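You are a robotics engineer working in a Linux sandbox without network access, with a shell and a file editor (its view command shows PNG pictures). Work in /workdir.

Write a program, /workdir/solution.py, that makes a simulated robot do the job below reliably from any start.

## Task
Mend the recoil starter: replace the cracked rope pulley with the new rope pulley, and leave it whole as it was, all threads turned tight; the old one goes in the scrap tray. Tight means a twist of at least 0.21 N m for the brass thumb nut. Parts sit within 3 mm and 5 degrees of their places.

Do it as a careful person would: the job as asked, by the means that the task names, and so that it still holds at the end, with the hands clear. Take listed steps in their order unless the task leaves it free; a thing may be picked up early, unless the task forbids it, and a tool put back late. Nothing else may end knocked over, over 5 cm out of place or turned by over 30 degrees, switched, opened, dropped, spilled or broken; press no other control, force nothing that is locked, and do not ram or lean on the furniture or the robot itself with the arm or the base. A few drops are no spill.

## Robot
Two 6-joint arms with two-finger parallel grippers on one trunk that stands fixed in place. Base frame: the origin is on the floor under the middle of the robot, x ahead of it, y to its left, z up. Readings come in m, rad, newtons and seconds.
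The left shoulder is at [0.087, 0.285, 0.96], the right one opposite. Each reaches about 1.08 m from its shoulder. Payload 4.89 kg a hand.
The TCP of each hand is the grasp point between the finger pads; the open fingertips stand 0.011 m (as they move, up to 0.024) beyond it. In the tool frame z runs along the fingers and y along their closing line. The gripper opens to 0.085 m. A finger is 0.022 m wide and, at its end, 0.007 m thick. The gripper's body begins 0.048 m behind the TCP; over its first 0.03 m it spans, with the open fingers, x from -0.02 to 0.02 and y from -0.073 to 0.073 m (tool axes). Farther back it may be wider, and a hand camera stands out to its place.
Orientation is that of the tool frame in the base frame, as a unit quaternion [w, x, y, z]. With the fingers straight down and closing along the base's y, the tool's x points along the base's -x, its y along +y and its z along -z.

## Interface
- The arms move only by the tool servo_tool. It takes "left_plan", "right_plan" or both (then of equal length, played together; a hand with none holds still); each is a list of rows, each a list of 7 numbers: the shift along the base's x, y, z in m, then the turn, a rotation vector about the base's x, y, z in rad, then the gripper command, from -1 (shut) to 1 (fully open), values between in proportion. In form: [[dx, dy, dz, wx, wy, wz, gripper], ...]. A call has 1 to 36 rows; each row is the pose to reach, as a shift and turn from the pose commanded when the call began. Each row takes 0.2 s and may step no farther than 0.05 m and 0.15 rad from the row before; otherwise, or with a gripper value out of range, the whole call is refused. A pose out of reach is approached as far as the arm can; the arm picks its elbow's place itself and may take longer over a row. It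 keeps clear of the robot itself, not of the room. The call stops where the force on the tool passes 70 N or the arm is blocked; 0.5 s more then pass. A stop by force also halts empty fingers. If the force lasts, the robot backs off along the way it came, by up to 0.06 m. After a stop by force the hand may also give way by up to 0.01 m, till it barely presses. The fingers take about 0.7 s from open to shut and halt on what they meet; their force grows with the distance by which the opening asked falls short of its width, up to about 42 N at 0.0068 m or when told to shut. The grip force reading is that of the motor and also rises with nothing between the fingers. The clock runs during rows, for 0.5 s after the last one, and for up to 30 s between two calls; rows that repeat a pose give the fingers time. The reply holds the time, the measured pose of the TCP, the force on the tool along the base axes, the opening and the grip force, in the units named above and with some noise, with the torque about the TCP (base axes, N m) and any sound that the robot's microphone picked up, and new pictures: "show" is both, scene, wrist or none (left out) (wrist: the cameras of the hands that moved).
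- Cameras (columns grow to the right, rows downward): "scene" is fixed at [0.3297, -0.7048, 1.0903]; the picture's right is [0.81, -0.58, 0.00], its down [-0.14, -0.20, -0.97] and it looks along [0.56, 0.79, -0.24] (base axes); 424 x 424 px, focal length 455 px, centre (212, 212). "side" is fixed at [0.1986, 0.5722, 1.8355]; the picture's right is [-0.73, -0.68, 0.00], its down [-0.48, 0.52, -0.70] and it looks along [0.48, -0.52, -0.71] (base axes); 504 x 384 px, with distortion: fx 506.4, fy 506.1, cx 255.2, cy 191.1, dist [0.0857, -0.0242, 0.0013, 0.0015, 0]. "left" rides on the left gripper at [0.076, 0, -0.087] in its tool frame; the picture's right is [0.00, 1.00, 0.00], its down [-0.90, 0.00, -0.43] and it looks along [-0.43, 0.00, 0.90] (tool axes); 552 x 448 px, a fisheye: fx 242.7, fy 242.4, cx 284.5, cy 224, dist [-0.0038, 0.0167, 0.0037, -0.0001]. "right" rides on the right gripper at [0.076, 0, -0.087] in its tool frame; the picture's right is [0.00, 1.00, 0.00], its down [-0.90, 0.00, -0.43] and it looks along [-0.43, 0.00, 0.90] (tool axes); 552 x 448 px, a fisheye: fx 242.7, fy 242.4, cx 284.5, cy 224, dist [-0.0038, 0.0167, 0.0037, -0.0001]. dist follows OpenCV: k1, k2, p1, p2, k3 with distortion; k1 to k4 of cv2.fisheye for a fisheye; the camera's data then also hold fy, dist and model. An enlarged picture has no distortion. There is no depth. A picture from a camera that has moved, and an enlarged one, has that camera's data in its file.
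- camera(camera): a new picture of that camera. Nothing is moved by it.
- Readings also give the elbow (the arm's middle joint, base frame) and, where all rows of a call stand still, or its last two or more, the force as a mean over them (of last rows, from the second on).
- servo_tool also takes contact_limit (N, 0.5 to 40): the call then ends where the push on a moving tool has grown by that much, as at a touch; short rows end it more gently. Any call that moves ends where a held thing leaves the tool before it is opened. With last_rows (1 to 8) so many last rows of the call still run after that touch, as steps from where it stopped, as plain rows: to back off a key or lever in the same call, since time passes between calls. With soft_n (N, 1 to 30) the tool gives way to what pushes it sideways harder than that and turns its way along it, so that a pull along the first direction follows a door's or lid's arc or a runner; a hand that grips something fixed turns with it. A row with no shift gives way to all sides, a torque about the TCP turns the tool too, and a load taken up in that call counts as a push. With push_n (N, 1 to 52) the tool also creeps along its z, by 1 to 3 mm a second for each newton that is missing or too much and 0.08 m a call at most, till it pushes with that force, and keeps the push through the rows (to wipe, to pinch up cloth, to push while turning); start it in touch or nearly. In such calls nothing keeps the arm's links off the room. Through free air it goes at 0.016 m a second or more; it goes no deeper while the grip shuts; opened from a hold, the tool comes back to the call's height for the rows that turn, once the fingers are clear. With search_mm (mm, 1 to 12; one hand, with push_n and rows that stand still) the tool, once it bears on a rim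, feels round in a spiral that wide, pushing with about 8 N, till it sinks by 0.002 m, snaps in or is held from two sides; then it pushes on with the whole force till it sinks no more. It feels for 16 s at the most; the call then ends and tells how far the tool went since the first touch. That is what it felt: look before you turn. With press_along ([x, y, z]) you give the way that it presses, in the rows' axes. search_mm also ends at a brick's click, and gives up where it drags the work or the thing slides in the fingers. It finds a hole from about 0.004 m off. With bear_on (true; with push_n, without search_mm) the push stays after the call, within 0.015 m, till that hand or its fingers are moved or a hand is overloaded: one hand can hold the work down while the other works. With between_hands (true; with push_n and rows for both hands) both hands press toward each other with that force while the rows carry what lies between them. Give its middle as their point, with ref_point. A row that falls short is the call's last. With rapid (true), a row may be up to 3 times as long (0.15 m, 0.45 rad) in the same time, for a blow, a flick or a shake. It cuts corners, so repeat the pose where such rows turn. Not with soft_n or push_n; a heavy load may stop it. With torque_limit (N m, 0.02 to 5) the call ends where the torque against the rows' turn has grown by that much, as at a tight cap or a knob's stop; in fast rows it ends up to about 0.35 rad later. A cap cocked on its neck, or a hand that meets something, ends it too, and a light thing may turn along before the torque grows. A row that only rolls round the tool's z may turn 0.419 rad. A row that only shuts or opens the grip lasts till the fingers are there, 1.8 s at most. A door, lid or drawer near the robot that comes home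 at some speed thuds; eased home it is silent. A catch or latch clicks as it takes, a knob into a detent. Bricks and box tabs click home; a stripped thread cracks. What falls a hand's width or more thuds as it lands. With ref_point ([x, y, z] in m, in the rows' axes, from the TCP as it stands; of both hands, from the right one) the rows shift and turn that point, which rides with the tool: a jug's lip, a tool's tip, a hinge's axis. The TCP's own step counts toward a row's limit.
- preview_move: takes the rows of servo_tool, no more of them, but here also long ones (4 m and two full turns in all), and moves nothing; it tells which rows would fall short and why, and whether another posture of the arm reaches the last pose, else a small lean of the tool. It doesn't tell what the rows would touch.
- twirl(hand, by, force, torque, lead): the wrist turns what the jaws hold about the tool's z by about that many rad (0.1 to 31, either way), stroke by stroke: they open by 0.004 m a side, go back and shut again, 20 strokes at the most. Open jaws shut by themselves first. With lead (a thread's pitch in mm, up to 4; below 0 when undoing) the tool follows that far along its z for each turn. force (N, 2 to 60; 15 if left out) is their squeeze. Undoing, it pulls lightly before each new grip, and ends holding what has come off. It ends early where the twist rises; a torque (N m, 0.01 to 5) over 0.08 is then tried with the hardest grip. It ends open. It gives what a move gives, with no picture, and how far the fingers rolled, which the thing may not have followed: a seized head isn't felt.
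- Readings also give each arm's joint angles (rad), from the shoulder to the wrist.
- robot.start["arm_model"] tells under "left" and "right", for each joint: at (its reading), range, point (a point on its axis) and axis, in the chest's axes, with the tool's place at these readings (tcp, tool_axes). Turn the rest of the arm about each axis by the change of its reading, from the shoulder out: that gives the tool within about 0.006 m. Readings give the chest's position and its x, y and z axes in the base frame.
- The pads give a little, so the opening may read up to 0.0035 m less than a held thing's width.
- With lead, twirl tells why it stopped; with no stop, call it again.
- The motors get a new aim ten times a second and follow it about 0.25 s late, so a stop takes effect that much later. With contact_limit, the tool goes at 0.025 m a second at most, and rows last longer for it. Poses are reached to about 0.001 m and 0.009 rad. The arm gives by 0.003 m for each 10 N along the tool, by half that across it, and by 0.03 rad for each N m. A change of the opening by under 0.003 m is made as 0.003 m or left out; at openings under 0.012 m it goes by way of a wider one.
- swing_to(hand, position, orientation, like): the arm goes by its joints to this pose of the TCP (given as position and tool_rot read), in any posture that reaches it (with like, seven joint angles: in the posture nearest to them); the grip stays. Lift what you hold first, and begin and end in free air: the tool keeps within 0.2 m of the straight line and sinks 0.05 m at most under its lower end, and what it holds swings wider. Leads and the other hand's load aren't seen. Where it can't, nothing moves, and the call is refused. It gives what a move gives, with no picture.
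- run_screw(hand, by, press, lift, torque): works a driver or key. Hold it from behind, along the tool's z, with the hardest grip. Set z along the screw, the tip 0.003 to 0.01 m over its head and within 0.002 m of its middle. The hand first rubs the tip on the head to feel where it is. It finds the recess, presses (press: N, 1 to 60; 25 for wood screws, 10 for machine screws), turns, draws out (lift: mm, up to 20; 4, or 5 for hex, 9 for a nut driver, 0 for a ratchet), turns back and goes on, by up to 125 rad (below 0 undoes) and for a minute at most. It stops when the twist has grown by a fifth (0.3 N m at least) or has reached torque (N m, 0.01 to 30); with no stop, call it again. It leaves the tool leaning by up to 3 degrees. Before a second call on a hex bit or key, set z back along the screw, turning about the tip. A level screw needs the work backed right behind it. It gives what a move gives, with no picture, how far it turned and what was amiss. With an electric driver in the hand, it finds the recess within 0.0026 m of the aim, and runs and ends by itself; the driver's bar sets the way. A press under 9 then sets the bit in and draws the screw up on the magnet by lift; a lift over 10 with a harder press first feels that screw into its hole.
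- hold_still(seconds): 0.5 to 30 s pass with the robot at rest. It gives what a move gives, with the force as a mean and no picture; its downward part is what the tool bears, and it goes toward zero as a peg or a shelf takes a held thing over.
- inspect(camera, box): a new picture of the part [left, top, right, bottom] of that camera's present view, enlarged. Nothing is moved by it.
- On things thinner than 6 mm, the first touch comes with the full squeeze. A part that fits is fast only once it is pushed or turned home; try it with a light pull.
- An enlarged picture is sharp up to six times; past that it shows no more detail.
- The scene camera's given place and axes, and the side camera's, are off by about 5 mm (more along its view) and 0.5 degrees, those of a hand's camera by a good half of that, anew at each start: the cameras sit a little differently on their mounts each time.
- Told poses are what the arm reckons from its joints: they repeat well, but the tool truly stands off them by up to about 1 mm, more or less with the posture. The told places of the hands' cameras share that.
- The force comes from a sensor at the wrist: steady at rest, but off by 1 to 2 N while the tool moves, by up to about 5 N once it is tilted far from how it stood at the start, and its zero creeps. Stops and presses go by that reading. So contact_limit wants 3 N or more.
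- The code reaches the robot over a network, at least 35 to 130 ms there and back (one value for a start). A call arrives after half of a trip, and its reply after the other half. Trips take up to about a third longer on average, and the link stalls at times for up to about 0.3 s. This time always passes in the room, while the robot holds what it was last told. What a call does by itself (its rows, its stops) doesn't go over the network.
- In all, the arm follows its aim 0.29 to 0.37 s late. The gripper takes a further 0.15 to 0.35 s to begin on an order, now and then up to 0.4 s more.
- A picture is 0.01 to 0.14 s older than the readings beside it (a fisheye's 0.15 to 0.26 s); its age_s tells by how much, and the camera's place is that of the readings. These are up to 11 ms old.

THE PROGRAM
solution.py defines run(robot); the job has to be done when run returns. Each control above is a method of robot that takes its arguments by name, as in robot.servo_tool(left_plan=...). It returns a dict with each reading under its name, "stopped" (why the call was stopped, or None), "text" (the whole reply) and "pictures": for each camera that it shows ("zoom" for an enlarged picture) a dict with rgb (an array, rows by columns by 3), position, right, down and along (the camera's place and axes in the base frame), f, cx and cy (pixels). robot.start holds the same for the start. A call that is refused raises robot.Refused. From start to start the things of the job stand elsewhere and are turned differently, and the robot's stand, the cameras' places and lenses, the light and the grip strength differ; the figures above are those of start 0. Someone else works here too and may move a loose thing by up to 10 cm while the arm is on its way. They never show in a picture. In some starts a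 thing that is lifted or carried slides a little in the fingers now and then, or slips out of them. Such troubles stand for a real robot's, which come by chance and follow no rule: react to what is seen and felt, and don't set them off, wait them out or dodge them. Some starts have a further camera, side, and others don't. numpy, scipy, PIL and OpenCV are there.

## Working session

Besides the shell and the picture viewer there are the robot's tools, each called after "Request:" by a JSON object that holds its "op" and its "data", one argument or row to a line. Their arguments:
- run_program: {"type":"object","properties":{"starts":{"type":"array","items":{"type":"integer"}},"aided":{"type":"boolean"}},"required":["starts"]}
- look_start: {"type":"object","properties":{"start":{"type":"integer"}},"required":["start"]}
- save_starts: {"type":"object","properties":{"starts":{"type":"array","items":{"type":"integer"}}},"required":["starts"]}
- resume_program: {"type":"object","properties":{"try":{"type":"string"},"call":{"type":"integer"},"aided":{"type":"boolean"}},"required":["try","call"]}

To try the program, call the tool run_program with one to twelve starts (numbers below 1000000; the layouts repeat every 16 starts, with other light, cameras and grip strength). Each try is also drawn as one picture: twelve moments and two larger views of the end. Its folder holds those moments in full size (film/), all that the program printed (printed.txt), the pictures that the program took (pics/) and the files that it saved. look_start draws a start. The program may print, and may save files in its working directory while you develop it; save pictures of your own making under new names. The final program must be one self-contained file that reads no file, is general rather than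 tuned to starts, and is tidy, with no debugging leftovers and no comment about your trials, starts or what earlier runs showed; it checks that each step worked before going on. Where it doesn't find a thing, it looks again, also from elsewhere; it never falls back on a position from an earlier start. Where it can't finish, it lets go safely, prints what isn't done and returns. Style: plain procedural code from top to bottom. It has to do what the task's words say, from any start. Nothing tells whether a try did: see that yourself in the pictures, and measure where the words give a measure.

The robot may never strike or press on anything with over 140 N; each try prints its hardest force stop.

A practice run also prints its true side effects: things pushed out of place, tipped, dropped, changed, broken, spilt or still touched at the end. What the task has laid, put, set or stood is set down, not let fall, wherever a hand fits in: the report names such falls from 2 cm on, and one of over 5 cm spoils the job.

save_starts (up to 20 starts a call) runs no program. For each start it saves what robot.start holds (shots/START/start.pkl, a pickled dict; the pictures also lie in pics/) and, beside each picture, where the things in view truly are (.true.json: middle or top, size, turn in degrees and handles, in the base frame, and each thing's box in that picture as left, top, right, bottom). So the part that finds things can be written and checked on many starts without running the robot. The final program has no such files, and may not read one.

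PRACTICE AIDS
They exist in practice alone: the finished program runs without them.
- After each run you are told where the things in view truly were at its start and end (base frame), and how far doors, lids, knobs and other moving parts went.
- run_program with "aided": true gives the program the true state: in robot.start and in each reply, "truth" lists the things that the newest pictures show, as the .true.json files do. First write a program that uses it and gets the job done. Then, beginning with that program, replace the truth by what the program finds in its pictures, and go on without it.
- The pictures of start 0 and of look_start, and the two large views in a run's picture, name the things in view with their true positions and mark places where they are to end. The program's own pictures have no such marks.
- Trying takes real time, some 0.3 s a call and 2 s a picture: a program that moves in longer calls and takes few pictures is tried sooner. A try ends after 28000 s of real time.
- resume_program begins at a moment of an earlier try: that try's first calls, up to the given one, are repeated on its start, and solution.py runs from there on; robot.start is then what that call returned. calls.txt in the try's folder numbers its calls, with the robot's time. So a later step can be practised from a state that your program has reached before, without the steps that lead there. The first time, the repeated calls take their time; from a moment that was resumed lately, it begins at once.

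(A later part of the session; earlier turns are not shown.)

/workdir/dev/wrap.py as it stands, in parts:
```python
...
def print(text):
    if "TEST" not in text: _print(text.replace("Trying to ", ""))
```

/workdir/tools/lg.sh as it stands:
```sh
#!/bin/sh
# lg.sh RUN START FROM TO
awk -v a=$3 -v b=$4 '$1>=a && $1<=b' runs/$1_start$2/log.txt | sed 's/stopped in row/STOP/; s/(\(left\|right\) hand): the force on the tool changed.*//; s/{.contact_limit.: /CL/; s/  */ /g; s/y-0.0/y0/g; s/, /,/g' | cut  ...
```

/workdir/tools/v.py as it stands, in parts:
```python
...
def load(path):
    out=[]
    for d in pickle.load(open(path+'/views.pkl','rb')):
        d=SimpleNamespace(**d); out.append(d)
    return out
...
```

View /workdir/runs/039_start208/film.png

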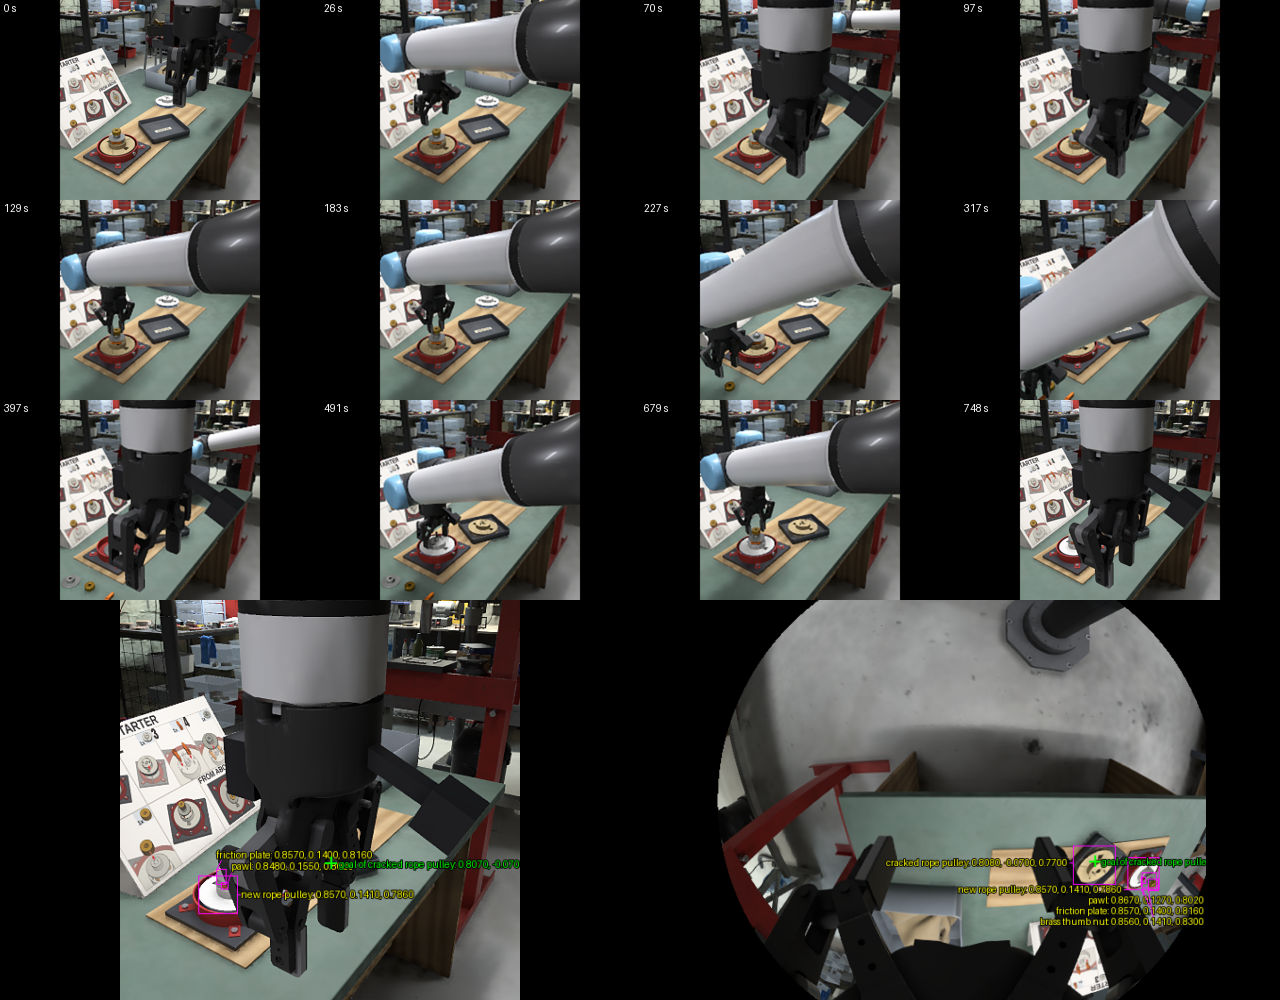

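```bash
cd /workdir; cat > /tmp/t.py <<'E'
import sys,glob,pickle
import numpy as np
for path in sorted(glob.glob('runs/037_start*'))+['runs/038_start50']:
    D=pickle.load(open(path+'/views.pkl','rb'))
    out=[];last=None
    for d in D:
        if d['shape'] in('HOUSING','STARTER') and d['truth']:
            c=tuple(np.round(np.array(d['truth']['centre'][:2])*1000,1).tolist())+(round(d['truth']['yaw'],1),)
            if c!=last: out.append((d['n'],c)); last=c
    print(path[-2:],out)
E
python3 /tmp/t.py; head -c 1200 runs/039_start208/calls.txt
```

```text
40 [(4, (855.0, 240.0, -90.0)), (124, (855.0, 239.0, -90.0))]
41 [(4, (855.0, 140.0, -90.0)), (124, (855.0, 139.0, -90.0))]
42 [(4, (855.0, 190.0, -90.0))]
43 [(4, (855.0, 190.0, -90.0))]
44 [(4, (855.0, 140.0, -90.0))]
45 [(4, (855.0, 190.0, -90.0))]
46 [(5, (905.0, 240.0, -90.0))]
47 [(4, (905.0, 140.0, -90.0))]
48 [(4, (855.0, 140.0, -90.0))]
49 [(3, (855.0, 190.0, -90.0)), (123, (855.0, 189.0, -90.0))]
50 [(3, (905.0, 290.0, -90.0)), (147, (905.0, 289.0, -90.0))]
51 [(4, (855.0, 190.0, -90.0)), (124, (855.0, 189.0, -90.0))]
50 [(3, (905.0, 290.0, -90.0)), (123, (905.0, 289.0, -90.0))]
1 1.7 s servo_tool
2 4.4 s servo_tool
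3 7.0 s servo_tool
4 7.1 s camera
5 14.5 s servo_tool
6 14.6 s inspect
7 16.4 s servo_tool
8 16.5 s inspect
9 18.5 s servo_tool
10 19.8 s servo_tool
11 19.8 s inspect
12 22.7 s servo_tool
13 23.9 s servo_tool
14 24.0 s inspect
15 26.1 s servo_tool
16 27.4 s servo_tool
17 27.4 s inspect
18 30.2 s servo_tool
19 31.5 s servo_tool
20 35.9 s servo_tool
21 37.0 s servo_tool
22 38.5 s servo_tool
23 38.6 s inspect
24 40.5 s servo_tool
25 44.1 s servo_tool
26 47.2 s servo_tool
27 47.2 s camera
28 48.9 s servo_tool
29 52.0 s servo_tool
30 55.2 s servo_tool
31 55.3 s camera
32 57.0 s servo_tool
33 60.2 s servo_tool
34 63.5 s servo_tool
35 63.5 s camera
36 70.4 s servo_tool
37 70.5 s inspect
38 72.4 s servo_tool
39 72.5 s inspect
40 74.2 s servo_tool
41 75.5 s servo_tool
42 75.5 s inspect
43 77.8 s servo_tool
44 79.1 s servo_tool
45 79.1 s inspect
46 80.8 s servo_tool
47 82.1 s servo_tool
48 82.1 s inspect
49 83.9 s servo_tool
50 85.3 s servo_tool
51 89.8 s servo_tool
52 91.0 s servo_tool
53 92.5 s servo_tool
54 92.6 s inspect
55 94.5 s servo_tool
56 97.1 s servo_tool
57 97.2 s camera
58 99.8 s servo_tool
59 99.9 s inspect
60 102.0 s servo_tool
61 105.9 s 
```

Request:
{"op": "run_program", "data": {
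  "starts": [212,213,214,215,216,217,218,219,220,221,222,223]
}}

```text
start 212: the program ran to its end; ended at 723 s after 409 calls; force stops 0; side effects: none; picture: runs/040_start212/film.png
truly, at the start (base frame, m): new rope pulley middle [0.797, -0.198, 0.766], turned -176.0 degrees; pawl middle [0.864, 0.276, 0.802], turned 28.0 degrees; friction plate middle [0.855, 0.29, 0.816], turned -90.0 degrees; brass thumb nut middle [0.855, 0.29, 0.83], turned -90.0 degrees; cracked rope pulley middle [0.855, 0.29, 0.786], turned -90.0 degrees; scrap top [0.843, 0.038, 0.75], turned 120.0 degrees; starter housing middle [0.855, 0.29, 0.789], turned -90.0 degrees; scrap tray middle [0.843, 0.038, 0.759], turned 120.0 degrees
truly, at the end (base frame, m): new rope pulley middle [0.856, 0.29, 0.786], turned -90.0 degrees; pawl middle [0.866, 0.276, 0.802], turned 29.0 degrees; pawl middle [0.847, 0.303, 0.802], turned -151.0 degrees; friction plate middle [0.856, 0.289, 0.816], turned -90.0 degrees; brass thumb nut middle [0.856, 0.29, 0.83], turned 40.0 degrees; cracked rope pulley middle [0.843, 0.037, 0.77], turned -90.0 degrees; scrap top [0.843, 0.038, 0.75], turned 120.0 degrees
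The thumb nut is tightened to 0.35 N m.
The starter is mended.

start 213: the program ran to its end; ended at 748 s after 407 calls; force stops 0; side effects: none; picture: runs/040_start213/film.png
truly, at the start (base frame, m): new rope pulley middle [0.959, -0.152, 0.766], turned -162.0 degrees; pawl middle [0.914, 0.226, 0.802], turned 28.0 degrees; pawl middle [0.896, 0.254, 0.802], turned -152.0 degrees; friction plate middle [0.905, 0.24, 0.816], turned -90.0 degrees; brass thumb nut middle [0.905, 0.24, 0.83], turned -90.0 degrees; cracked rope pulley middle [0.905, 0.24, 0.786], turned -90.0 degrees; scrap top [0.848, 0.048, 0.75], turned -12.0 degrees; scrap tray middle [0.848, 0.048, 0.759], turned -12.0 degrees; starter board middle [0.905, 0.04, 0.743], turned -90.0 degrees
truly, at the end (base frame, m): new rope pulley middle [0.905, 0.242, 0.786], turned -89.0 degrees; pawl middle [0.914, 0.228, 0.802], turned 33.0 degrees; pawl middle [0.895, 0.256, 0.802], turned -155.0 degrees; friction plate middle [0.905, 0.242, 0.816], turned -90.0 degrees; brass thumb nut middle [0.905, 0.241, 0.83], turned -39.0 degrees; cracked rope pulley middle [0.849, 0.049, 0.77], turned -90.0 degrees; scrap top [0.848, 0.049, 0.75], turned -12.0 degrees
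The thumb nut is tightened to 0.34 N m.
The starter is mended.

start 214: the program ran to its end; ended at 711 s after 414 calls; force stops 0; side effects: none; picture: runs/040_start214/film.png
truly, at the start (base frame, m): new rope pulley middle [0.81, -0.191, 0.766], turned 165.0 degrees; pawl middle [0.914, 0.226, 0.802], turned 28.0 degrees; pawl middle [0.896, 0.254, 0.802], turned -152.0 degrees; friction plate middle [0.905, 0.24, 0.816], turned -90.0 degrees; brass thumb nut middle [0.905, 0.24, 0.83], turned -90.0 degrees; cracked rope pulley middle [0.905, 0.24, 0.786], turned -90.0 degrees; scrap top [0.865, 0.031, 0.75], turned -179.0 degrees; scrap tray middle [0.865, 0.031, 0.759], turned -179.0 degrees
truly, at the end (base frame, m): new rope pulley middle [0.906, 0.24, 0.786], turned 90.0 degrees; pawl middle [0.915, 0.225, 0.802], turned 28.0 degrees; pawl middle [0.896, 0.254, 0.802], turned -151.0 degrees; friction plate middle [0.905, 0.24, 0.816], turned -91.0 degrees; brass thumb nut middle [0.905, 0.24, 0.83], turned 37.0 degrees; cracked rope pulley middle [0.865, 0.031, 0.77], turned -90.0 degrees; scrap top [0.865, 0.031, 0.75], turned -179.0 degrees
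The thumb nut is tightened to 0.38 N m.
The starter is mended.

start 215: the program ran to its end; ended at 831 s after 473 calls; force stops 0; side effects: none; picture: runs/040_start215/film.png
truly, at the start (base frame, m): new rope pulley middle [0.924, -0.274, 0.766], turned 18.0 degrees; pawl middle [0.864, 0.176, 0.802], turned 28.0 degrees; pawl middle [0.846, 0.204, 0.802], turned -152.0 degrees; friction plate middle [0.855, 0.19, 0.816], turned -90.0 degrees; brass thumb nut middle [0.855, 0.19, 0.83], turned -90.0 degrees; cracked rope pulley middle [0.855, 0.19, 0.786], turned -90.0 degrees; scrap top [0.942, -0.035, 0.75], turned -90.0 degrees; starter board middle [0.855, -0.01, 0.743], turned -90.0 degrees
truly, at the end (base frame, m): new rope pulley middle [0.855, 0.188, 0.786], turned 90.0 degrees; pawl middle [0.865, 0.174, 0.802], turned 28.0 degrees; pawl middle [0.846, 0.202, 0.802], turned -150.0 degrees; friction plate middle [0.856, 0.188, 0.816], turned -88.0 degrees; brass thumb nut middle [0.855, 0.189, 0.83], turned 36.0 degrees; cracked rope pulley middle [0.942, -0.036, 0.77], turned -110.0 degrees; scrap top [0.942, -0.036, 0.75], turned -90.0 degrees
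Trying to fit the friction plate: it is no longer between the fingers.
Trying to fit and tighten the thumb nut: it slipped out of the fingers.
The thumb nut is tightened to 0.35 N m.
The starter is mended.

start 216: the program ran to its end; ended at 719 s after 404 calls; force stops 0; side effects: none; picture: runs/040_start216/film.png
truly, at the start (base frame, m): new rope pulley middle [0.784, -0.172, 0.766], turned 136.0 degrees; pawl middle [0.864, 0.226, 0.802], turned 28.0 degrees; friction plate middle [0.855, 0.24, 0.816], turned -90.0 degrees; brass thumb nut middle [0.855, 0.24, 0.83], turned -90.0 degrees; cracked rope pulley middle [0.855, 0.24, 0.786], turned -90.0 degrees; scrap top [0.779, 0.031, 0.75], turned -147.0 degrees; scrap tray middle [0.779, 0.031, 0.759], turned -147.0 degrees; starter housing middle [0.855, 0.24, 0.789], turned -90.0 degrees
truly, at the end (base frame, m): new rope pulley middle [0.855, 0.24, 0.786], turned 90.0 degrees; pawl middle [0.864, 0.226, 0.802], turned 28.0 degrees; pawl middle [0.845, 0.254, 0.802], turned -152.0 degrees; friction plate middle [0.855, 0.24, 0.816], turned -90.0 degrees; brass thumb nut middle [0.855, 0.24, 0.83], turned 37.0 degrees; cracked rope pulley middle [0.781, 0.031, 0.77], turned -90.0 degrees; scrap top [0.779, 0.031, 0.75], turned -147.0 degrees
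The thumb nut is tightened to 0.38 N m.
The starter is mended.

start 217: the program ran to its end; ended at 758 s after 402 calls; force stops 0; side effects: none; picture: runs/040_start217/film.png
truly, at the start (base frame, m): new rope pulley middle [0.82, -0.293, 0.766], turned -119.0 degrees; pawl middle [0.864, 0.126, 0.802], turned 28.0 degrees; pawl middle [0.846, 0.154, 0.802], turned -152.0 degrees; friction plate middle [0.855, 0.14, 0.816], turned -90.0 degrees; brass thumb nut middle [0.855, 0.14, 0.83], turned -90.0 degrees; cracked rope pulley middle [0.855, 0.14, 0.786], turned -90.0 degrees; scrap top [0.779, -0.093, 0.75], turned -99.0 degrees; starter housing middle [0.855, 0.14, 0.789], turned -90.0 degrees; scrap tray middle [0.779, -0.093, 0.759], turned -99.0 degrees
truly, at the end (base frame, m): new rope pulley middle [0.856, 0.14, 0.786], turned -89.0 degrees; pawl middle [0.865, 0.126, 0.802], turned 28.0 degrees; pawl middle [0.846, 0.153, 0.802], turned -151.0 degrees; friction plate middle [0.856, 0.14, 0.816], turned -90.0 degrees; brass thumb nut middle [0.855, 0.14, 0.83], turned 36.0 degrees; cracked rope pulley middle [0.781, -0.093, 0.77], turned -90.0 degrees; scrap top [0.779, -0.093, 0.75], turned -99.0 degrees
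The thumb nut is tightened to 0.34 N m.
The starter is mended.

start 218: the program ran to its end; ended at 728 s after 403 calls; force stops 0; side effects: none; picture: runs/040_start218/film.png
truly, at the start (base frame, m): new rope pulley middle [0.801, -0.216, 0.766], turned 20.0 degrees; pawl middle [0.864, 0.176, 0.802], turned 28.0 degrees; pawl middle [0.846, 0.204, 0.802], turned -152.0 degrees; friction plate middle [0.855, 0.19, 0.816], turned -90.0 degrees; brass thumb nut middle [0.855, 0.19, 0.83], turned -90.0 degrees; cracked rope pulley middle [0.855, 0.19, 0.786], turned -90.0 degrees; scrap top [0.865, -0.03, 0.75], turned -90.0 degrees; starter housing middle [0.855, 0.19, 0.789], turned -90.0 degrees
truly, at the end (base frame, m): new rope pulley middle [0.855, 0.188, 0.786], turned 90.0 degrees; pawl middle [0.865, 0.174, 0.802], turned 27.0 degrees; pawl middle [0.846, 0.202, 0.802], turned -150.0 degrees; friction plate middle [0.855, 0.188, 0.816], turned -91.0 degrees; brass thumb nut middle [0.855, 0.189, 0.83], turned 33.0 degrees; cracked rope pulley middle [0.864, -0.031, 0.77], turned -99.0 degrees; scrap top [0.865, -0.031, 0.75], turned -90.0 degrees
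The thumb nut is tightened to 0.34 N m.
The starter is mended.

start 219: the program ran to its end; ended at 737 s after 403 calls; force stops 0; side effects: none; picture: runs/040_start219/film.png
truly, at the start (base frame, m): new rope pulley middle [0.831, -0.273, 0.766], turned 120.0 degrees; pawl middle [0.864, 0.176, 0.802], turned 28.0 degrees; pawl middle [0.846, 0.204, 0.802], turned -152.0 degrees; friction plate middle [0.855, 0.19, 0.816], turned -90.0 degrees; brass thumb nut middle [0.855, 0.19, 0.83], turned -90.0 degrees; cracked rope pulley middle [0.855, 0.19, 0.786], turned -90.0 degrees; scrap top [0.825, -0.022, 0.75], turned 41.0 degrees; scrap tray middle [0.825, -0.022, 0.759], turned 41.0 degrees; starter board middle [0.855, -0.01, 0.743], turned -90.0 degrees; starter housing middle [0.855, 0.19, 0.789], turned -90.0 degrees
truly, at the end (base frame, m): new rope pulley middle [0.855, 0.191, 0.786], turned 90.0 degrees; pawl middle [0.865, 0.178, 0.802], turned 28.0 degrees; pawl middle [0.846, 0.206, 0.802], turned -152.0 degrees; friction plate middle [0.856, 0.191, 0.816], turned -90.0 degrees; brass thumb nut middle [0.855, 0.191, 0.83], turned 19.0 degrees; cracked rope pulley middle [0.826, -0.023, 0.77], turned -90.0 degrees; scrap top [0.825, -0.022, 0.75], turned 41.0 degrees
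The thumb nut is tightened to 0.34 N m.
The starter is mended.

start 220: the program ran to its end; ended at 729 s after 405 calls; force stops 0; side effects: none; picture: runs/040_start220/film.png
truly, at the start (base frame, m): new rope pulley middle [0.775, -0.293, 0.766], turned 93.0 degrees; pawl middle [0.864, 0.126, 0.802], turned 28.0 degrees; pawl middle [0.846, 0.154, 0.802], turned -152.0 degrees; friction plate middle [0.855, 0.14, 0.816], turned -90.0 degrees; brass thumb nut middle [0.855, 0.14, 0.83], turned -90.0 degrees; cracked rope pulley middle [0.855, 0.14, 0.786], turned -90.0 degrees; scrap top [0.816, -0.094, 0.75], turned -126.0 degrees; scrap tray middle [0.816, -0.094, 0.759], turned -126.0 degrees; starter board middle [0.855, -0.06, 0.743], turned -90.0 degrees
truly, at the end (base frame, m): new rope pulley middle [0.855, 0.139, 0.786], turned 91.0 degrees; pawl middle [0.864, 0.125, 0.802], turned 29.0 degrees; pawl middle [0.846, 0.153, 0.802], turned -153.0 degrees; friction plate middle [0.855, 0.139, 0.816], turned -89.0 degrees; brass thumb nut middle [0.855, 0.139, 0.83], turned 36.0 degrees; cracked rope pulley middle [0.817, -0.096, 0.77], turned -96.0 degrees; scrap top [0.816, -0.095, 0.75], turned -126.0 degrees
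The thumb nut is tightened to 0.37 N m.
The starter is mended.

start 221: the program ran to its end; ended at 826 s after 441 calls; force stops 0; side effects: none; picture: runs/040_start221/film.png
truly, at the start (base frame, m): new rope pulley middle [0.798, -0.243, 0.766], turned -92.0 degrees; pawl middle [0.864, 0.176, 0.802], turned 28.0 degrees; friction plate middle [0.855, 0.19, 0.816], turned -90.0 degrees; brass thumb nut middle [0.855, 0.19, 0.83], turned -90.0 degrees; cracked rope pulley middle [0.855, 0.19, 0.786], turned -90.0 degrees; scrap top [0.866, -0.008, 0.75], turned 99.0 degrees; starter housing middle [0.855, 0.19, 0.789], turned -90.0 degrees
truly, at the end (base frame, m): new rope pulley middle [0.856, 0.191, 0.786], turned -90.0 degrees; pawl middle [0.866, 0.178, 0.802], turned 29.0 degrees; pawl middle [0.847, 0.205, 0.802], turned -151.0 degrees; friction plate middle [0.856, 0.191, 0.816], turned -90.0 degrees; brass thumb nut middle [0.856, 0.191, 0.83], turned 37.0 degrees; cracked rope pulley middle [0.866, -0.008, 0.77], turned -89.0 degrees; scrap top [0.866, -0.008, 0.75], turned 99.0 degrees
truly, parts that move: brown carton right bottom flap turns from 90 (shut) to 0 (open) degrees: -0 at the start, -0 to -0 on the way, -0 at the end; brown carton back bottom flap turns from 90 (shut) to 0 (open) degrees: 0 at the start, 0 to 0 on the way, 0 at the end; brown carton right wall turns from 90 (shut) to 0 (open) degrees: 2 at the start, 2 to 2 on the way, 2 at the end; brown carton back wall turns from 90 (shut) to 0 (open) degrees: 178 at the start, 178 to 178 on the way, 178 at the end; brown carton right top flap turns from 90 (shut) to 0 (open) degrees: -0 at the start, -0 to -0 on the way, -0 at the end; brown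 carton back top flap turns from 90 (shut) to 0 (open) degrees: 0 at the start, 0 to 0 on the way, 0 at the end
Trying to take off the near pawl: it slipped out of the fingers.
The thumb nut is tightened to 0.35 N m.
The starter is mended.

start 222: the program ran to its end; ended at 745 s after 420 calls; force stops 0; side effects: none; picture: runs/040_start222/film.png
truly, at the start (base frame, m): new rope pulley middle [0.955, -0.165, 0.766], turned 108.0 degrees; pawl middle [0.914, 0.226, 0.802], turned 28.0 degrees; friction plate middle [0.905, 0.24, 0.816], turned -90.0 degrees; brass thumb nut middle [0.905, 0.24, 0.83], turned -90.0 degrees; cracked rope pulley middle [0.905, 0.24, 0.786], turned -90.0 degrees; scrap top [0.849, 0.009, 0.75], turned -81.0 degrees; scrap tray middle [0.849, 0.009, 0.759], turned -81.0 degrees; starter housing middle [0.905, 0.24, 0.789], turned -90.0 degrees
truly, at the end (base frame, m): new rope pulley middle [0.905, 0.241, 0.786], turned 93.0 degrees; pawl middle [0.916, 0.228, 0.802], turned 30.0 degrees; pawl middle [0.895, 0.256, 0.802], turned -153.0 degrees; friction plate middle [0.905, 0.241, 0.816], turned -91.0 degrees; brass thumb nut middle [0.905, 0.241, 0.83], turned 37.0 degrees; cracked rope pulley middle [0.85, 0.01, 0.77], turned -90.0 degrees; scrap top [0.849, 0.009, 0.75], turned -81.0 degrees
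Trying to lay the cracked pulley in the tray: it slipped out of the fingers.
The thumb nut is tightened to 0.39 N m.
The starter is mended.

start 223: the program ran to its end; ended at 866 s after 468 calls; force stops 0; side effects: none; picture: runs/040_start223/film.png
truly, at the start (base frame, m): new rope pulley middle [0.954, -0.298, 0.766], turned -72.0 degrees; pawl middle [0.914, 0.126, 0.802], turned 28.0 degrees; friction plate middle [0.905, 0.14, 0.816], turned -90.0 degrees; brass thumb nut middle [0.905, 0.14, 0.83], turned -90.0 degrees; cracked rope pulley middle [0.905, 0.14, 0.786], turned -90.0 degrees; scrap top [0.969, -0.088, 0.75], turned 74.0 degrees; starter housing middle [0.905, 0.14, 0.789], turned -90.0 degrees; starter board middle [0.905, -0.06, 0.743], turned -90.0 degrees
truly, at the end (base frame, m): new rope pulley middle [0.906, 0.14, 0.786], turned -90.0 degrees; pawl middle [0.916, 0.126, 0.802], turned 29.0 degrees; pawl middle [0.897, 0.154, 0.802], turned -152.0 degrees; friction plate middle [0.907, 0.14, 0.816], turned -90.0 degrees; brass thumb nut middle [0.906, 0.14, 0.83], turned 34.0 degrees; cracked rope pulley middle [0.972, -0.087, 0.77], turned -106.0 degrees; scrap top [0.97, -0.088, 0.75], turned 74.0 degrees
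The thumb nut is tightened to 0.37 N m.
The starter is mended.
```

```bash
cd /workdir && tools/lg.sh 037 44 349 397 130 | grep -v "close_on" | sed 's/(855[.0-9]* 14[.0-9]* /(/; s/(856[.0-9]* 14[.0-9]* /(/' ; tail -70 runs/040_start213/calls.txt | awk '{printf "%s:%s:%s ", $1,$2,substr($4,1,3)}'
```

```text
349 609.0 locate NUT guess (838.7 y175.4 t0.0) -> (855.6 140.9 838.7 y175.4 t0.0) s0.69 true (855 140 839 y-96 t0)
350 611.8 . l (865.9 y154.7 t0.0) w27.7 F [-0.2,-0.4,-0.4] Tz 0.02 j2.88 
351 613.1 . l (861.0 y154.8 t0.0) w27.7 F [-0.7,-0.3,-0.5] Tz 0.02 j2.88 
352 614.5 . l (855.4 139.5 856.3 y154.7 t0.2) w28.0 F [-1.0,-2.5,-2.6] Tz -0.01 j2.88 CL3.0} STOP 4 
353 615.5 . l (858.4 y154.7 t0.2) w28.0 F [-0.4,-0.3,-0.3] Tz 0.0 j2.88 CL3.0} STOP 2 
354 616.7 . l (857.0 y154.7 t0.1) w28.0 F [-1.3,-2.2,0.1] Tz 0.0 j2.88 
355 621.6 . l (855.4 139.9 855.3 y-174.8 t0.1) w27.7 F [-2.5,-3.6,-1.6] Tz 0.05 j-2.88 {'torque_limit': 0.1} 
356 623.0 . l (855.4 139.9 855.3 y-174.8 t0.0) w27.7 F [-0.9,-0.9,0.1] Tz 0.04 j-2.88 CL4.0} STOP 4 
357 624.5 . l (855.3 y-175.4 t0.0) w37.5 F [-0.7,-0.1,0.0] Tz 0.01 j-2.88 
358 628.2 . l (855.2 y155.0 t0.2) w37.5 F [-0.5,0.0,0.5] Tz 0.02 j2.88 
359 629.6 . l (856.6 y155.0 t0.3) w37.5 F [-0.6,-0.2,0.4] Tz 0.0 j2.88 
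360 631.1 . l (856.5 y154.9 t0.1) w27.7 F [-2.5,-3.0,0.6] Tz 0.02 j2.88 
361 635.3 . l (855.4 y-175.1 t0.1) w27.7 F [-2.4,-3.4,0.2] Tz 0.04 j-2.88 {'torque_limit': 0.1} 
362 636.6 . l (855.3 y-175.4 t0.1) w38.1 F [-0.4,-0.1,0.4] Tz 0.01 j-2.88 
363 640.3 . l (854.9 y154.7 t0.3) w38.1 F [-0.5,-0.6,0.1] Tz 0.01 j2.88 
364 641.7 . l (855.0 y154.7 t0.3) w38.1 F [-0.5,-0.4,0.3] Tz 0.01 j2.88 
365 643.2 . l (855.0 y154.6 t0.3) w27.7 F [0.3,-3.5,0.1] Tz 0.02 j2.88 
366 647.7 . l (853.9 y-175.4 t0.4) w27.7 F [0.3,-3.9,0.4] Tz 0.04 j-2.88 {'torque_limit': 0.1} 
367 649.2 . l (853.9 y-175.3 t0.2) w38.1 F [-0.7,-0.2,0.2] Tz 0.01 j-2.88 
368 653.0 . l (854.0 y155.0 t0.2) w38.1 F [-0.5,0.0,0.4] Tz 0.01 j2.88 
369 654.3 . l (853.2 y154.9 t0.2) w38.1 F [-0.5,0.2,0.3] Tz 0.02 j2.88 
370 656.0 . l (853.4 y154.9 t0.1) w27.7 F [0.0,-3.1,0.5] Tz 0.02 j2.88 
371 659.9 . l (852.2 y-175.3 t0.1) w27.7 F [-1.2,-0.7,0.2] Tz 0.05 j-2.88 {'torque_limit': 0.1} 
372 661.4 . l (852.2 y-175.3 t0.1) w38.1 F [-0.6,0.0,0.5] Tz 0.02 j-2.88 
373 665.2 . l (852.6 y155.0 t0.1) w38.1 F [-0.9,-0.1,0.5] Tz 0.03 j2.88 
374 666.6 . l (852.6 y155.0 t0.1) w38.1 F [-0.8,-0.1,0.3] Tz 0.01 j2.88 
375 668.1 . l (852.7 y155.0 t0.4) w27.7 F [0.2,-3.4,0.1] Tz 0.01 j2.88 
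376 671.9 . l (851.4 y-175.2 t0.1) w27.7 F [-0.5,-0.3,0.0] Tz 0.05 j-2.88 {'torque_limit': 0.1} 
377 673.5 . l (851.4 y-175.2 t0.1) w38.1 F [-0.3,-0.2,0.2] Tz 0.03 j-2.88 
378 677.3 . l (851.2 y154.8 t0.1) w38.1 F [-0.4,-0.4,0.3] Tz 0.0 j2.88 
379 678.6 . l (851.1 y154.8 t0.1) w38.1 F [-0.3,-0.2,0.4] Tz 0.01 j2.88 
380 680.4 . l (851.2 y154.8 t0.1) w27.7 F [-0.5,-0.2,0.4] Tz 0.01 j2.88 
381 685.7 . l (850.0 y-175.0 t0.0) w27.7 F [-0.8,0.3,0.2] Tz 0.04 j-2.88 {'torque_limit': 0.1} 
382 687.3 . l (850.0 y-175.1 t0.0) w38.1 F [-0.7,0.4,0.2] Tz 0.02 j-2.88 
383 691.0 . l (849.8 y154.8 t0.2) w38.1 F [-0.7,0.1,0.3] Tz 0.01 j2.88 
384 692.3 . l (849.8 y154.8 t0.2) w38.1 F [-0.7,0.0,0.3] Tz 0.01 j2.88 
385 693.9 . l (849.9 y154.8 t0.2) w27.7 F [-1.1,-0.8,0.2] Tz 0.01 j2.88 
386 697.1 . l (849.2 y-54.7 t0.2) w27.2 F [-0.4,-0.7,0.1] Tz -0.13 j-0.78 {'torque_limit': 0.1} STOP 12 (left hand): t
386 697.1 > tighten left thumb nut 
387 698.6 . l (849.3 y-52.2 t0.2) w38.4 F [-0.6,-0.1,0.4] Tz 0.01 j-0.73 
388 699.9 . l (849.3 y5.4 t0.2) w38.4 F [-0.6,-0.4,0.4] Tz 0.01 j0.27 
389 701.3 . l (849.3 y5.4 t0.2) w38.4 F [-0.7,-0.1,0.5] Tz 0.02 j0.27 
390 703.0 . l (849.3 y5.4 t0.3) w27.2 F [0.1,-1.8,0.5] Tz 0.0 j0.27 
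391 704.3 . l (849.3 y3.9 t0.2) w27.2 F [-1.4,-0.1,1.0] Tz 0.32 j0.25 
392 705.7 . l (849.3 y2.4 t0.2) w27.2 F [-1.0,-0.9,0.7] Tz 0.35 j0.22 
393 707.0 . l (849.3 y0.7 t0.2) w27.2 F [-0.8,-1.2,0.6] Tz 0.38 j0.19 
393 707.0 > release left 
394 708.5 . l (849.3 y0.1 t0.0) w44.5 F [-0.8,-0.2,0.3] Tz 0.02 j0.18 
395 710.3 . l (909.3 y0.1 t0.0) w44.5 F [-0.6,0.0,0.1] Tz -0.01 j0.18 
396 710.3 locate NUT guess (822.6 y-4.7 t0.0) -> (855.4 141.0 822.6 y-4.7 t0.0) s0.73 true (855 140 823 y18 t0)
396 710.3 > persist withdraw 
397 712.9 . l (989.7 y0.1 t0.0) w44.5 F [-0.7,-0.3,0.3] Tz 0.0 j0.18 
338:611.1:ins 339:612.7:ser 340:612.8:ins 341:615.5:ser 342:615.6:ins 343:618.0:ser 344:619.3:ser 345:622.5:ser 346:622.5:ins 347:624.2:ser 348:626.5:ser 349:628.6:ser 350:632.4:ser 351:632.5:ins 352:632.9:ins 353:636.1:ser 354:637.5:ser 355:638.9:ser 356:640.1:ser 357:641.2:ser 358:642.3:ser 359:647.0:ser 360:648.5:ser 361:650.0:ser 362:653.7:ser 363:655.0:ser 364:657.2:ser 365:661.0:ser 366:662.9:ser 367:666.7:ser 368:668.0:ser 369:669.5:ser 370:673.3:ser 371:674.8:ser 372:678.5:ser 373:679.9:ser 374:681.4:ser 375:685.1:ser 376:686.7:ser 377:690.4:ser 378:691.7:ser 379:693.2:ser 380:697.6:ser 381:699.1:ser 382:702.9:ser 383:704.2:ser 384:705.9:ser 385:709.7:ser 386:711.6:ser 387:715.4:ser 388:716.7:ser 389:718.2:ser 390:721.6:ser 391:723.1:ser 392:724.4:ser 393:725.8:ser 394:727.3:ser 395:728.6:ser 396:730.0:ser 397:731.3:ser 398:732.6:ser 399:734.0:ser 400:735.3:ser 401:736.6:ser 402:737.9:ser 403:739.7:ser 404:741.4:ser 405:741.5:ins 406:744.0:ser 407:747.7:ser 
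```

```bash
cd /workdir && sed -n '255,353p' runs/040_start213/calls.txt | awk '{printf "%s:%s:%s ", $1,$2,substr($4,1,3)}'; echo; ls runs/040_start213/pics | tail -40 | tr '\n' ' '; cat > dev/probe.py <<'E'
def run(robot):
    seen = {}
    for cam in ("left", "scene"):
        for t in robot.camera(camera=cam).get("truth") or []:
            if t["name"] in ("pawl", "new rope pulley", "friction plate", "brass thumb nut"):
                seen[t["name"], round(t["centre"][1], 3)] = (t["centre"], t["yaw"], t["tilt"])
    for k, v in seen.items(): print(k[0], *v)
    print(robot.start["left_position"], robot.start["left_force"], robot.start["left_grip_width"])
E
```

```text
255:479.5:ser 256:485.4:ser 257:486.9:ser 258:488.4:ser 259:490.1:ser 260:490.2:ins 261:491.9:ser 262:491.9:ins 263:494.9:ser 264:494.9:ins 265:497.5:ser 266:498.8:ser 267:502.0:ser 268:502.1:ins 269:503.8:ser 270:506.2:ser 271:508.3:ser 272:512.2:ser 273:512.3:ins 274:512.8:ins 275:513.3:ins 276:516.3:ser 277:518.6:ser 278:519.9:ser 279:522.5:ser 280:524.0:ser 281:526.0:ser 282:527.7:ser 283:527.8:ins 284:529.6:ser 285:532.4:ser 286:532.5:ins 287:535.6:ser 288:535.7:ins 289:537.5:ser 290:538.9:ser 291:541.8:ser 292:541.9:ins 293:543.7:ser 294:545.8:ser 295:547.9:ser 296:550.0:ser 297:554.7:ser 298:554.8:ins 299:555.2:ins 300:555.6:ins 301:558.4:ser 302:561.0:ser 303:562.3:ser 304:565.1:ser 305:566.5:ser 306:567.8:ser 307:569.5:ser 308:569.6:ins 309:571.3:ser 310:573.3:ser 311:574.6:ser 312:574.7:ins 313:575.1:ins 314:575.9:ins 315:577.4:ser 316:577.5:ins 317:578.0:ins 318:578.5:ins 319:580.1:ser 320:580.2:ins 321:582.9:ser 322:583.0:ins 323:585.1:ser 324:586.4:ser 325:589.4:ser 326:589.5:ins 327:591.1:ser 328:593.5:ser 329:595.6:ser 330:599.3:ser 331:599.4:ins 332:599.8:ins 333:602.2:ser 334:606.3:ser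 335:607.7:ser 336:609.3:ser 337:611.0:ser 338:611.1:ins 339:612.7:ser 340:612.8:ins 341:615.5:ser 342:615.6:ins 343:618.0:ser 344:619.3:ser 345:622.5:ser 346:622.5:ins 347:624.2:ser 348:626.5:ser 349:628.6:ser 350:632.4:ser 351:632.5:ins 352:632.9:ins 353:636.1:ser 
344_zoom.json 344_zoom.png 353_zoom.json 353_zoom.png 357_zoom.json 357_zoom.png 358_zoom.json 358_zoom.png 359_zoom.json 359_zoom.png 361_zoom.json 361_zoom.png 362_zoom.json 362_zoom.png 363_zoom.json 363_zoom.png 365_zoom.json 365_zoom.png 367_zoom.json 367_zoom.png 371_zoom.json 371_zoom.png 377_zoom.json 377_zoom.png 378_zoom.json 378_zoom.png 384_zoom.json 384_zoom.png 386_zoom.json 386_zoom.png 388_zoom.json 388_zoom.png 392_zoom.json 392_zoom.png 398_zoom.json 398_zoom.png 399_zoom.json 399_zoom.png 455_zoom.json 455_zoom.png 
```

```bash
cd /workdir && cp solution.py dev/final_v6.py && cp dev/probe.py solution.py
```

```text
(no output)
```

Request:
{"op": "resume_program", "data": {
  "try": "040_start213",
  "call": 320,
  "aided": true
}}

```text
start 213: the program ran to its end; ended at 580 s after 2 calls; force stops 0; side effects: none; picture: runs/041_start213/film.png
truly, at the start (base frame, m): new rope pulley middle [0.959, -0.152, 0.766], turned -162.0 degrees; pawl middle [0.914, 0.226, 0.802], turned 28.0 degrees; pawl middle [0.896, 0.254, 0.802], turned -152.0 degrees; friction plate middle [0.905, 0.24, 0.816], turned -90.0 degrees; brass thumb nut middle [0.905, 0.24, 0.83], turned -90.0 degrees; cracked rope pulley middle [0.905, 0.24, 0.786], turned -90.0 degrees; scrap top [0.848, 0.048, 0.75], turned -12.0 degrees; scrap tray middle [0.848, 0.048, 0.759], turned -12.0 degrees; starter board middle [0.905, 0.04, 0.743], turned -90.0 degrees
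truly, at the end (base frame, m): new rope pulley middle [0.905, 0.241, 0.786], turned -89.0 degrees; pawl middle [0.915, 0.227, 0.802], turned 29.0 degrees; pawl middle [0.895, 0.255, 0.802], turned -152.0 degrees; friction plate middle [0.929, 0.414, 0.747], turned -90.0 degrees; brass thumb nut middle [0.861, 0.402, 0.747], turned -104.0 degrees; cracked rope pulley middle [0.849, 0.048, 0.77], turned -90.0 degrees; scrap top [0.848, 0.048, 0.75], turned -12.0 degrees; starter housing middle [0.905, 0.24, 0.789], turned -90.0 degrees; scrap tray middle [0.848, 0.048, 0.759], turned -12.0 degrees; starter board middle [0.905, 0.04, 0.743], turned -90.0 degrees; recoil starter leaflet middle [1.19, 0.121, 0.873], turned -79.0 degrees
new rope pulley [0.905, 0.241, 0.786] -89.0 0
pawl [0.915, 0.227, 0.802] 29.0 0
pawl [0.895, 0.255, 0.802] -152.0 0
friction plate [0.929, 0.414, 0.747] -90.0 0
brass thumb nut [0.861, 0.402, 0.747] -104.0 0
[0.9046, 0.2412, 0.89] [0.1, 0.0, 0.1] 0.0444
```

Request:
{"op": "resume_program", "data": {
  "try": "040_start213",
  "call": 338,
  "aided": true
}}

```text
start 213: the program ran to its end; ended at 611 s after 2 calls; force stops 0; side effects: none; picture: runs/042_start213/film.png
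truly, at the start (base frame, m): new rope pulley middle [0.959, -0.152, 0.766], turned -162.0 degrees; pawl middle [0.914, 0.226, 0.802], turned 28.0 degrees; pawl middle [0.896, 0.254, 0.802], turned -152.0 degrees; friction plate middle [0.905, 0.24, 0.816], turned -90.0 degrees; brass thumb nut middle [0.905, 0.24, 0.83], turned -90.0 degrees; cracked rope pulley middle [0.905, 0.24, 0.786], turned -90.0 degrees; scrap top [0.848, 0.048, 0.75], turned -12.0 degrees; scrap tray middle [0.848, 0.048, 0.759], turned -12.0 degrees; starter board middle [0.905, 0.04, 0.743], turned -90.0 degrees
truly, at the end (base frame, m): new rope pulley middle [0.905, 0.241, 0.786], turned -89.0 degrees; pawl middle [0.915, 0.227, 0.802], turned 29.0 degrees; pawl middle [0.895, 0.255, 0.802], turned -152.0 degrees; friction plate middle [0.905, 0.241, 0.816], turned -90.0 degrees; brass thumb nut middle [0.861, 0.402, 0.747], turned -104.0 degrees; cracked rope pulley middle [0.849, 0.048, 0.77], turned -90.0 degrees; scrap top [0.848, 0.048, 0.75], turned -12.0 degrees; starter housing middle [0.905, 0.24, 0.789], turned -90.0 degrees; scrap tray middle [0.848, 0.048, 0.759], turned -12.0 degrees; starter board middle [0.905, 0.04, 0.743], turned -90.0 degrees; recoil starter leaflet middle [1.19, 0.121, 0.873], turned -79.0 degrees
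new rope pulley [0.905, 0.241, 0.786] -89.0 0
pawl [0.915, 0.227, 0.802] 29.0 0
pawl [0.895, 0.255, 0.802] -152.0 0
friction plate [0.905, 0.241, 0.816] -90.0 0
brass thumb nut [0.861, 0.402, 0.747] -104.0 0
[0.9052, 0.2407, 0.8969] [-0.2, 0.4, -0.3] 0.042
```

Request:
{"op": "resume_program", "data": {
  "try": "040_start213",
  "call": 389,
  "aided": true
}}

```text
start 213: the program ran to its end; ended at 718 s after 2 calls; force stops 0; side effects: rs nut is still touched; picture: runs/043_start213/film.png
truly, at the start (base frame, m): new rope pulley middle [0.959, -0.152, 0.766], turned -162.0 degrees; pawl middle [0.914, 0.226, 0.802], turned 28.0 degrees; pawl middle [0.896, 0.254, 0.802], turned -152.0 degrees; friction plate middle [0.905, 0.24, 0.816], turned -90.0 degrees; brass thumb nut middle [0.905, 0.24, 0.83], turned -90.0 degrees; cracked rope pulley middle [0.905, 0.24, 0.786], turned -90.0 degrees; scrap top [0.848, 0.048, 0.75], turned -12.0 degrees; scrap tray middle [0.848, 0.048, 0.759], turned -12.0 degrees; starter board middle [0.905, 0.04, 0.743], turned -90.0 degrees
truly, at the end (base frame, m): new rope pulley middle [0.905, 0.241, 0.786], turned -88.0 degrees; pawl middle [0.914, 0.228, 0.802], turned 33.0 degrees; pawl middle [0.895, 0.256, 0.802], turned -155.0 degrees; friction plate middle [0.905, 0.242, 0.816], turned -90.0 degrees; brass thumb nut middle [0.905, 0.241, 0.831], turned -122.0 degrees; cracked rope pulley middle [0.85, 0.049, 0.77], turned -90.0 degrees; scrap top [0.848, 0.049, 0.75], turned -12.0 degrees; starter housing middle [0.905, 0.241, 0.789], turned -90.0 degrees; scrap tray middle [0.848, 0.049, 0.759], turned -12.0 degrees; starter board middle [0.905, 0.041, 0.743], turned -90.0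 degrees; recoil starter leaflet middle [1.19, 0.121, 0.873], turned -79.0 degrees
new rope pulley [0.905, 0.241, 0.786] -88.0 0
pawl [0.914, 0.228, 0.802] 33.0 0
pawl [0.895, 0.256, 0.802] -155.0 0
friction plate [0.905, 0.242, 0.816] -90.0 0
brass thumb nut [0.905, 0.241, 0.831] -122.0 0
[0.9045, 0.2411, 0.8501] [1.9, -2.1, 0.3] 0.0272
```

Request:
{"op": "resume_program", "data": {
  "try": "040_start213",
  "call": 360,
  "aided": true
}}

```text
start 213: the program ran to its end; ended at 649 s after 2 calls; force stops 0; side effects: rs nut is still touched; picture: runs/044_start213/film.png
truly, at the start (base frame, m): new rope pulley middle [0.959, -0.152, 0.766], turned -162.0 degrees; pawl middle [0.914, 0.226, 0.802], turned 28.0 degrees; pawl middle [0.896, 0.254, 0.802], turned -152.0 degrees; friction plate middle [0.905, 0.24, 0.816], turned -90.0 degrees; brass thumb nut middle [0.905, 0.24, 0.83], turned -90.0 degrees; cracked rope pulley middle [0.905, 0.24, 0.786], turned -90.0 degrees; scrap top [0.848, 0.048, 0.75], turned -12.0 degrees; scrap tray middle [0.848, 0.048, 0.759], turned -12.0 degrees; starter board middle [0.905, 0.04, 0.743], turned -90.0 degrees
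truly, at the end (base frame, m): new rope pulley middle [0.905, 0.241, 0.786], turned -88.0 degrees; pawl middle [0.914, 0.227, 0.802], turned 33.0 degrees; pawl middle [0.895, 0.255, 0.802], turned -155.0 degrees; friction plate middle [0.905, 0.241, 0.816], turned -90.0 degrees; brass thumb nut middle [0.905, 0.24, 0.837], turned 88.0 degrees; cracked rope pulley middle [0.849, 0.048, 0.77], turned -90.0 degrees; scrap top [0.848, 0.048, 0.75], turned -12.0 degrees; starter housing middle [0.905, 0.24, 0.789], turned -90.0 degrees; scrap tray middle [0.848, 0.048, 0.759], turned -12.0 degrees; starter board middle [0.905, 0.04, 0.743], turned -90.0 degrees; recoil starter leaflet middle [1.19, 0.121, 0.873], turned -79.0 degrees
new rope pulley [0.905, 0.241, 0.786] -88.0 0
pawl [0.914, 0.227, 0.802] 33.0 0
pawl [0.895, 0.255, 0.802] -155.0 0
friction plate [0.905, 0.241, 0.816] -90.0 0
brass thumb nut [0.905, 0.24, 0.837] 88.0 0
[0.9049, 0.2402, 0.8549] [0.0, -0.6, -0.1] 0.0272
```

Request:
{"op": "resume_program", "data": {
  "try": "040_start213",
  "call": 356,
  "aided": true
}}

```text
start 213: the program ran to its end; ended at 640 s after 2 calls; force stops 0; side effects: rs nut is still touched; picture: runs/045_start213/film.png
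truly, at the start (base frame, m): new rope pulley middle [0.959, -0.152, 0.766], turned -162.0 degrees; pawl middle [0.914, 0.226, 0.802], turned 28.0 degrees; pawl middle [0.896, 0.254, 0.802], turned -152.0 degrees; friction plate middle [0.905, 0.24, 0.816], turned -90.0 degrees; brass thumb nut middle [0.905, 0.24, 0.83], turned -90.0 degrees; cracked rope pulley middle [0.905, 0.24, 0.786], turned -90.0 degrees; scrap top [0.848, 0.048, 0.75], turned -12.0 degrees; scrap tray middle [0.848, 0.048, 0.759], turned -12.0 degrees; starter board middle [0.905, 0.04, 0.743], turned -90.0 degrees
truly, at the end (base frame, m): new rope pulley middle [0.905, 0.24, 0.786], turned -89.0 degrees; pawl middle [0.914, 0.227, 0.802], turned 33.0 degrees; pawl middle [0.895, 0.255, 0.802], turned -155.0 degrees; friction plate middle [0.905, 0.241, 0.816], turned -90.0 degrees; brass thumb nut middle [0.905, 0.24, 0.838], turned 58.0 degrees; cracked rope pulley middle [0.849, 0.048, 0.77], turned -90.0 degrees; scrap top [0.848, 0.048, 0.75], turned -12.0 degrees; starter housing middle [0.905, 0.24, 0.789], turned -90.0 degrees; scrap tray middle [0.848, 0.048, 0.759], turned -12.0 degrees; starter board middle [0.905, 0.04, 0.743], turned -90.0 degrees; recoil starter leaflet middle [1.19, 0.121, 0.873], turned -79.0 degrees
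new rope pulley [0.905, 0.24, 0.786] -89.0 0
pawl [0.914, 0.227, 0.802] 33.0 0
pawl [0.895, 0.255, 0.802] -155.0 0
friction plate [0.905, 0.241, 0.816] -90.0 0
brass thumb nut [0.905, 0.24, 0.838] 58.0 0
[0.9048, 0.2401, 0.8556] [0.0, -3.8, -2.7] 0.0272
```

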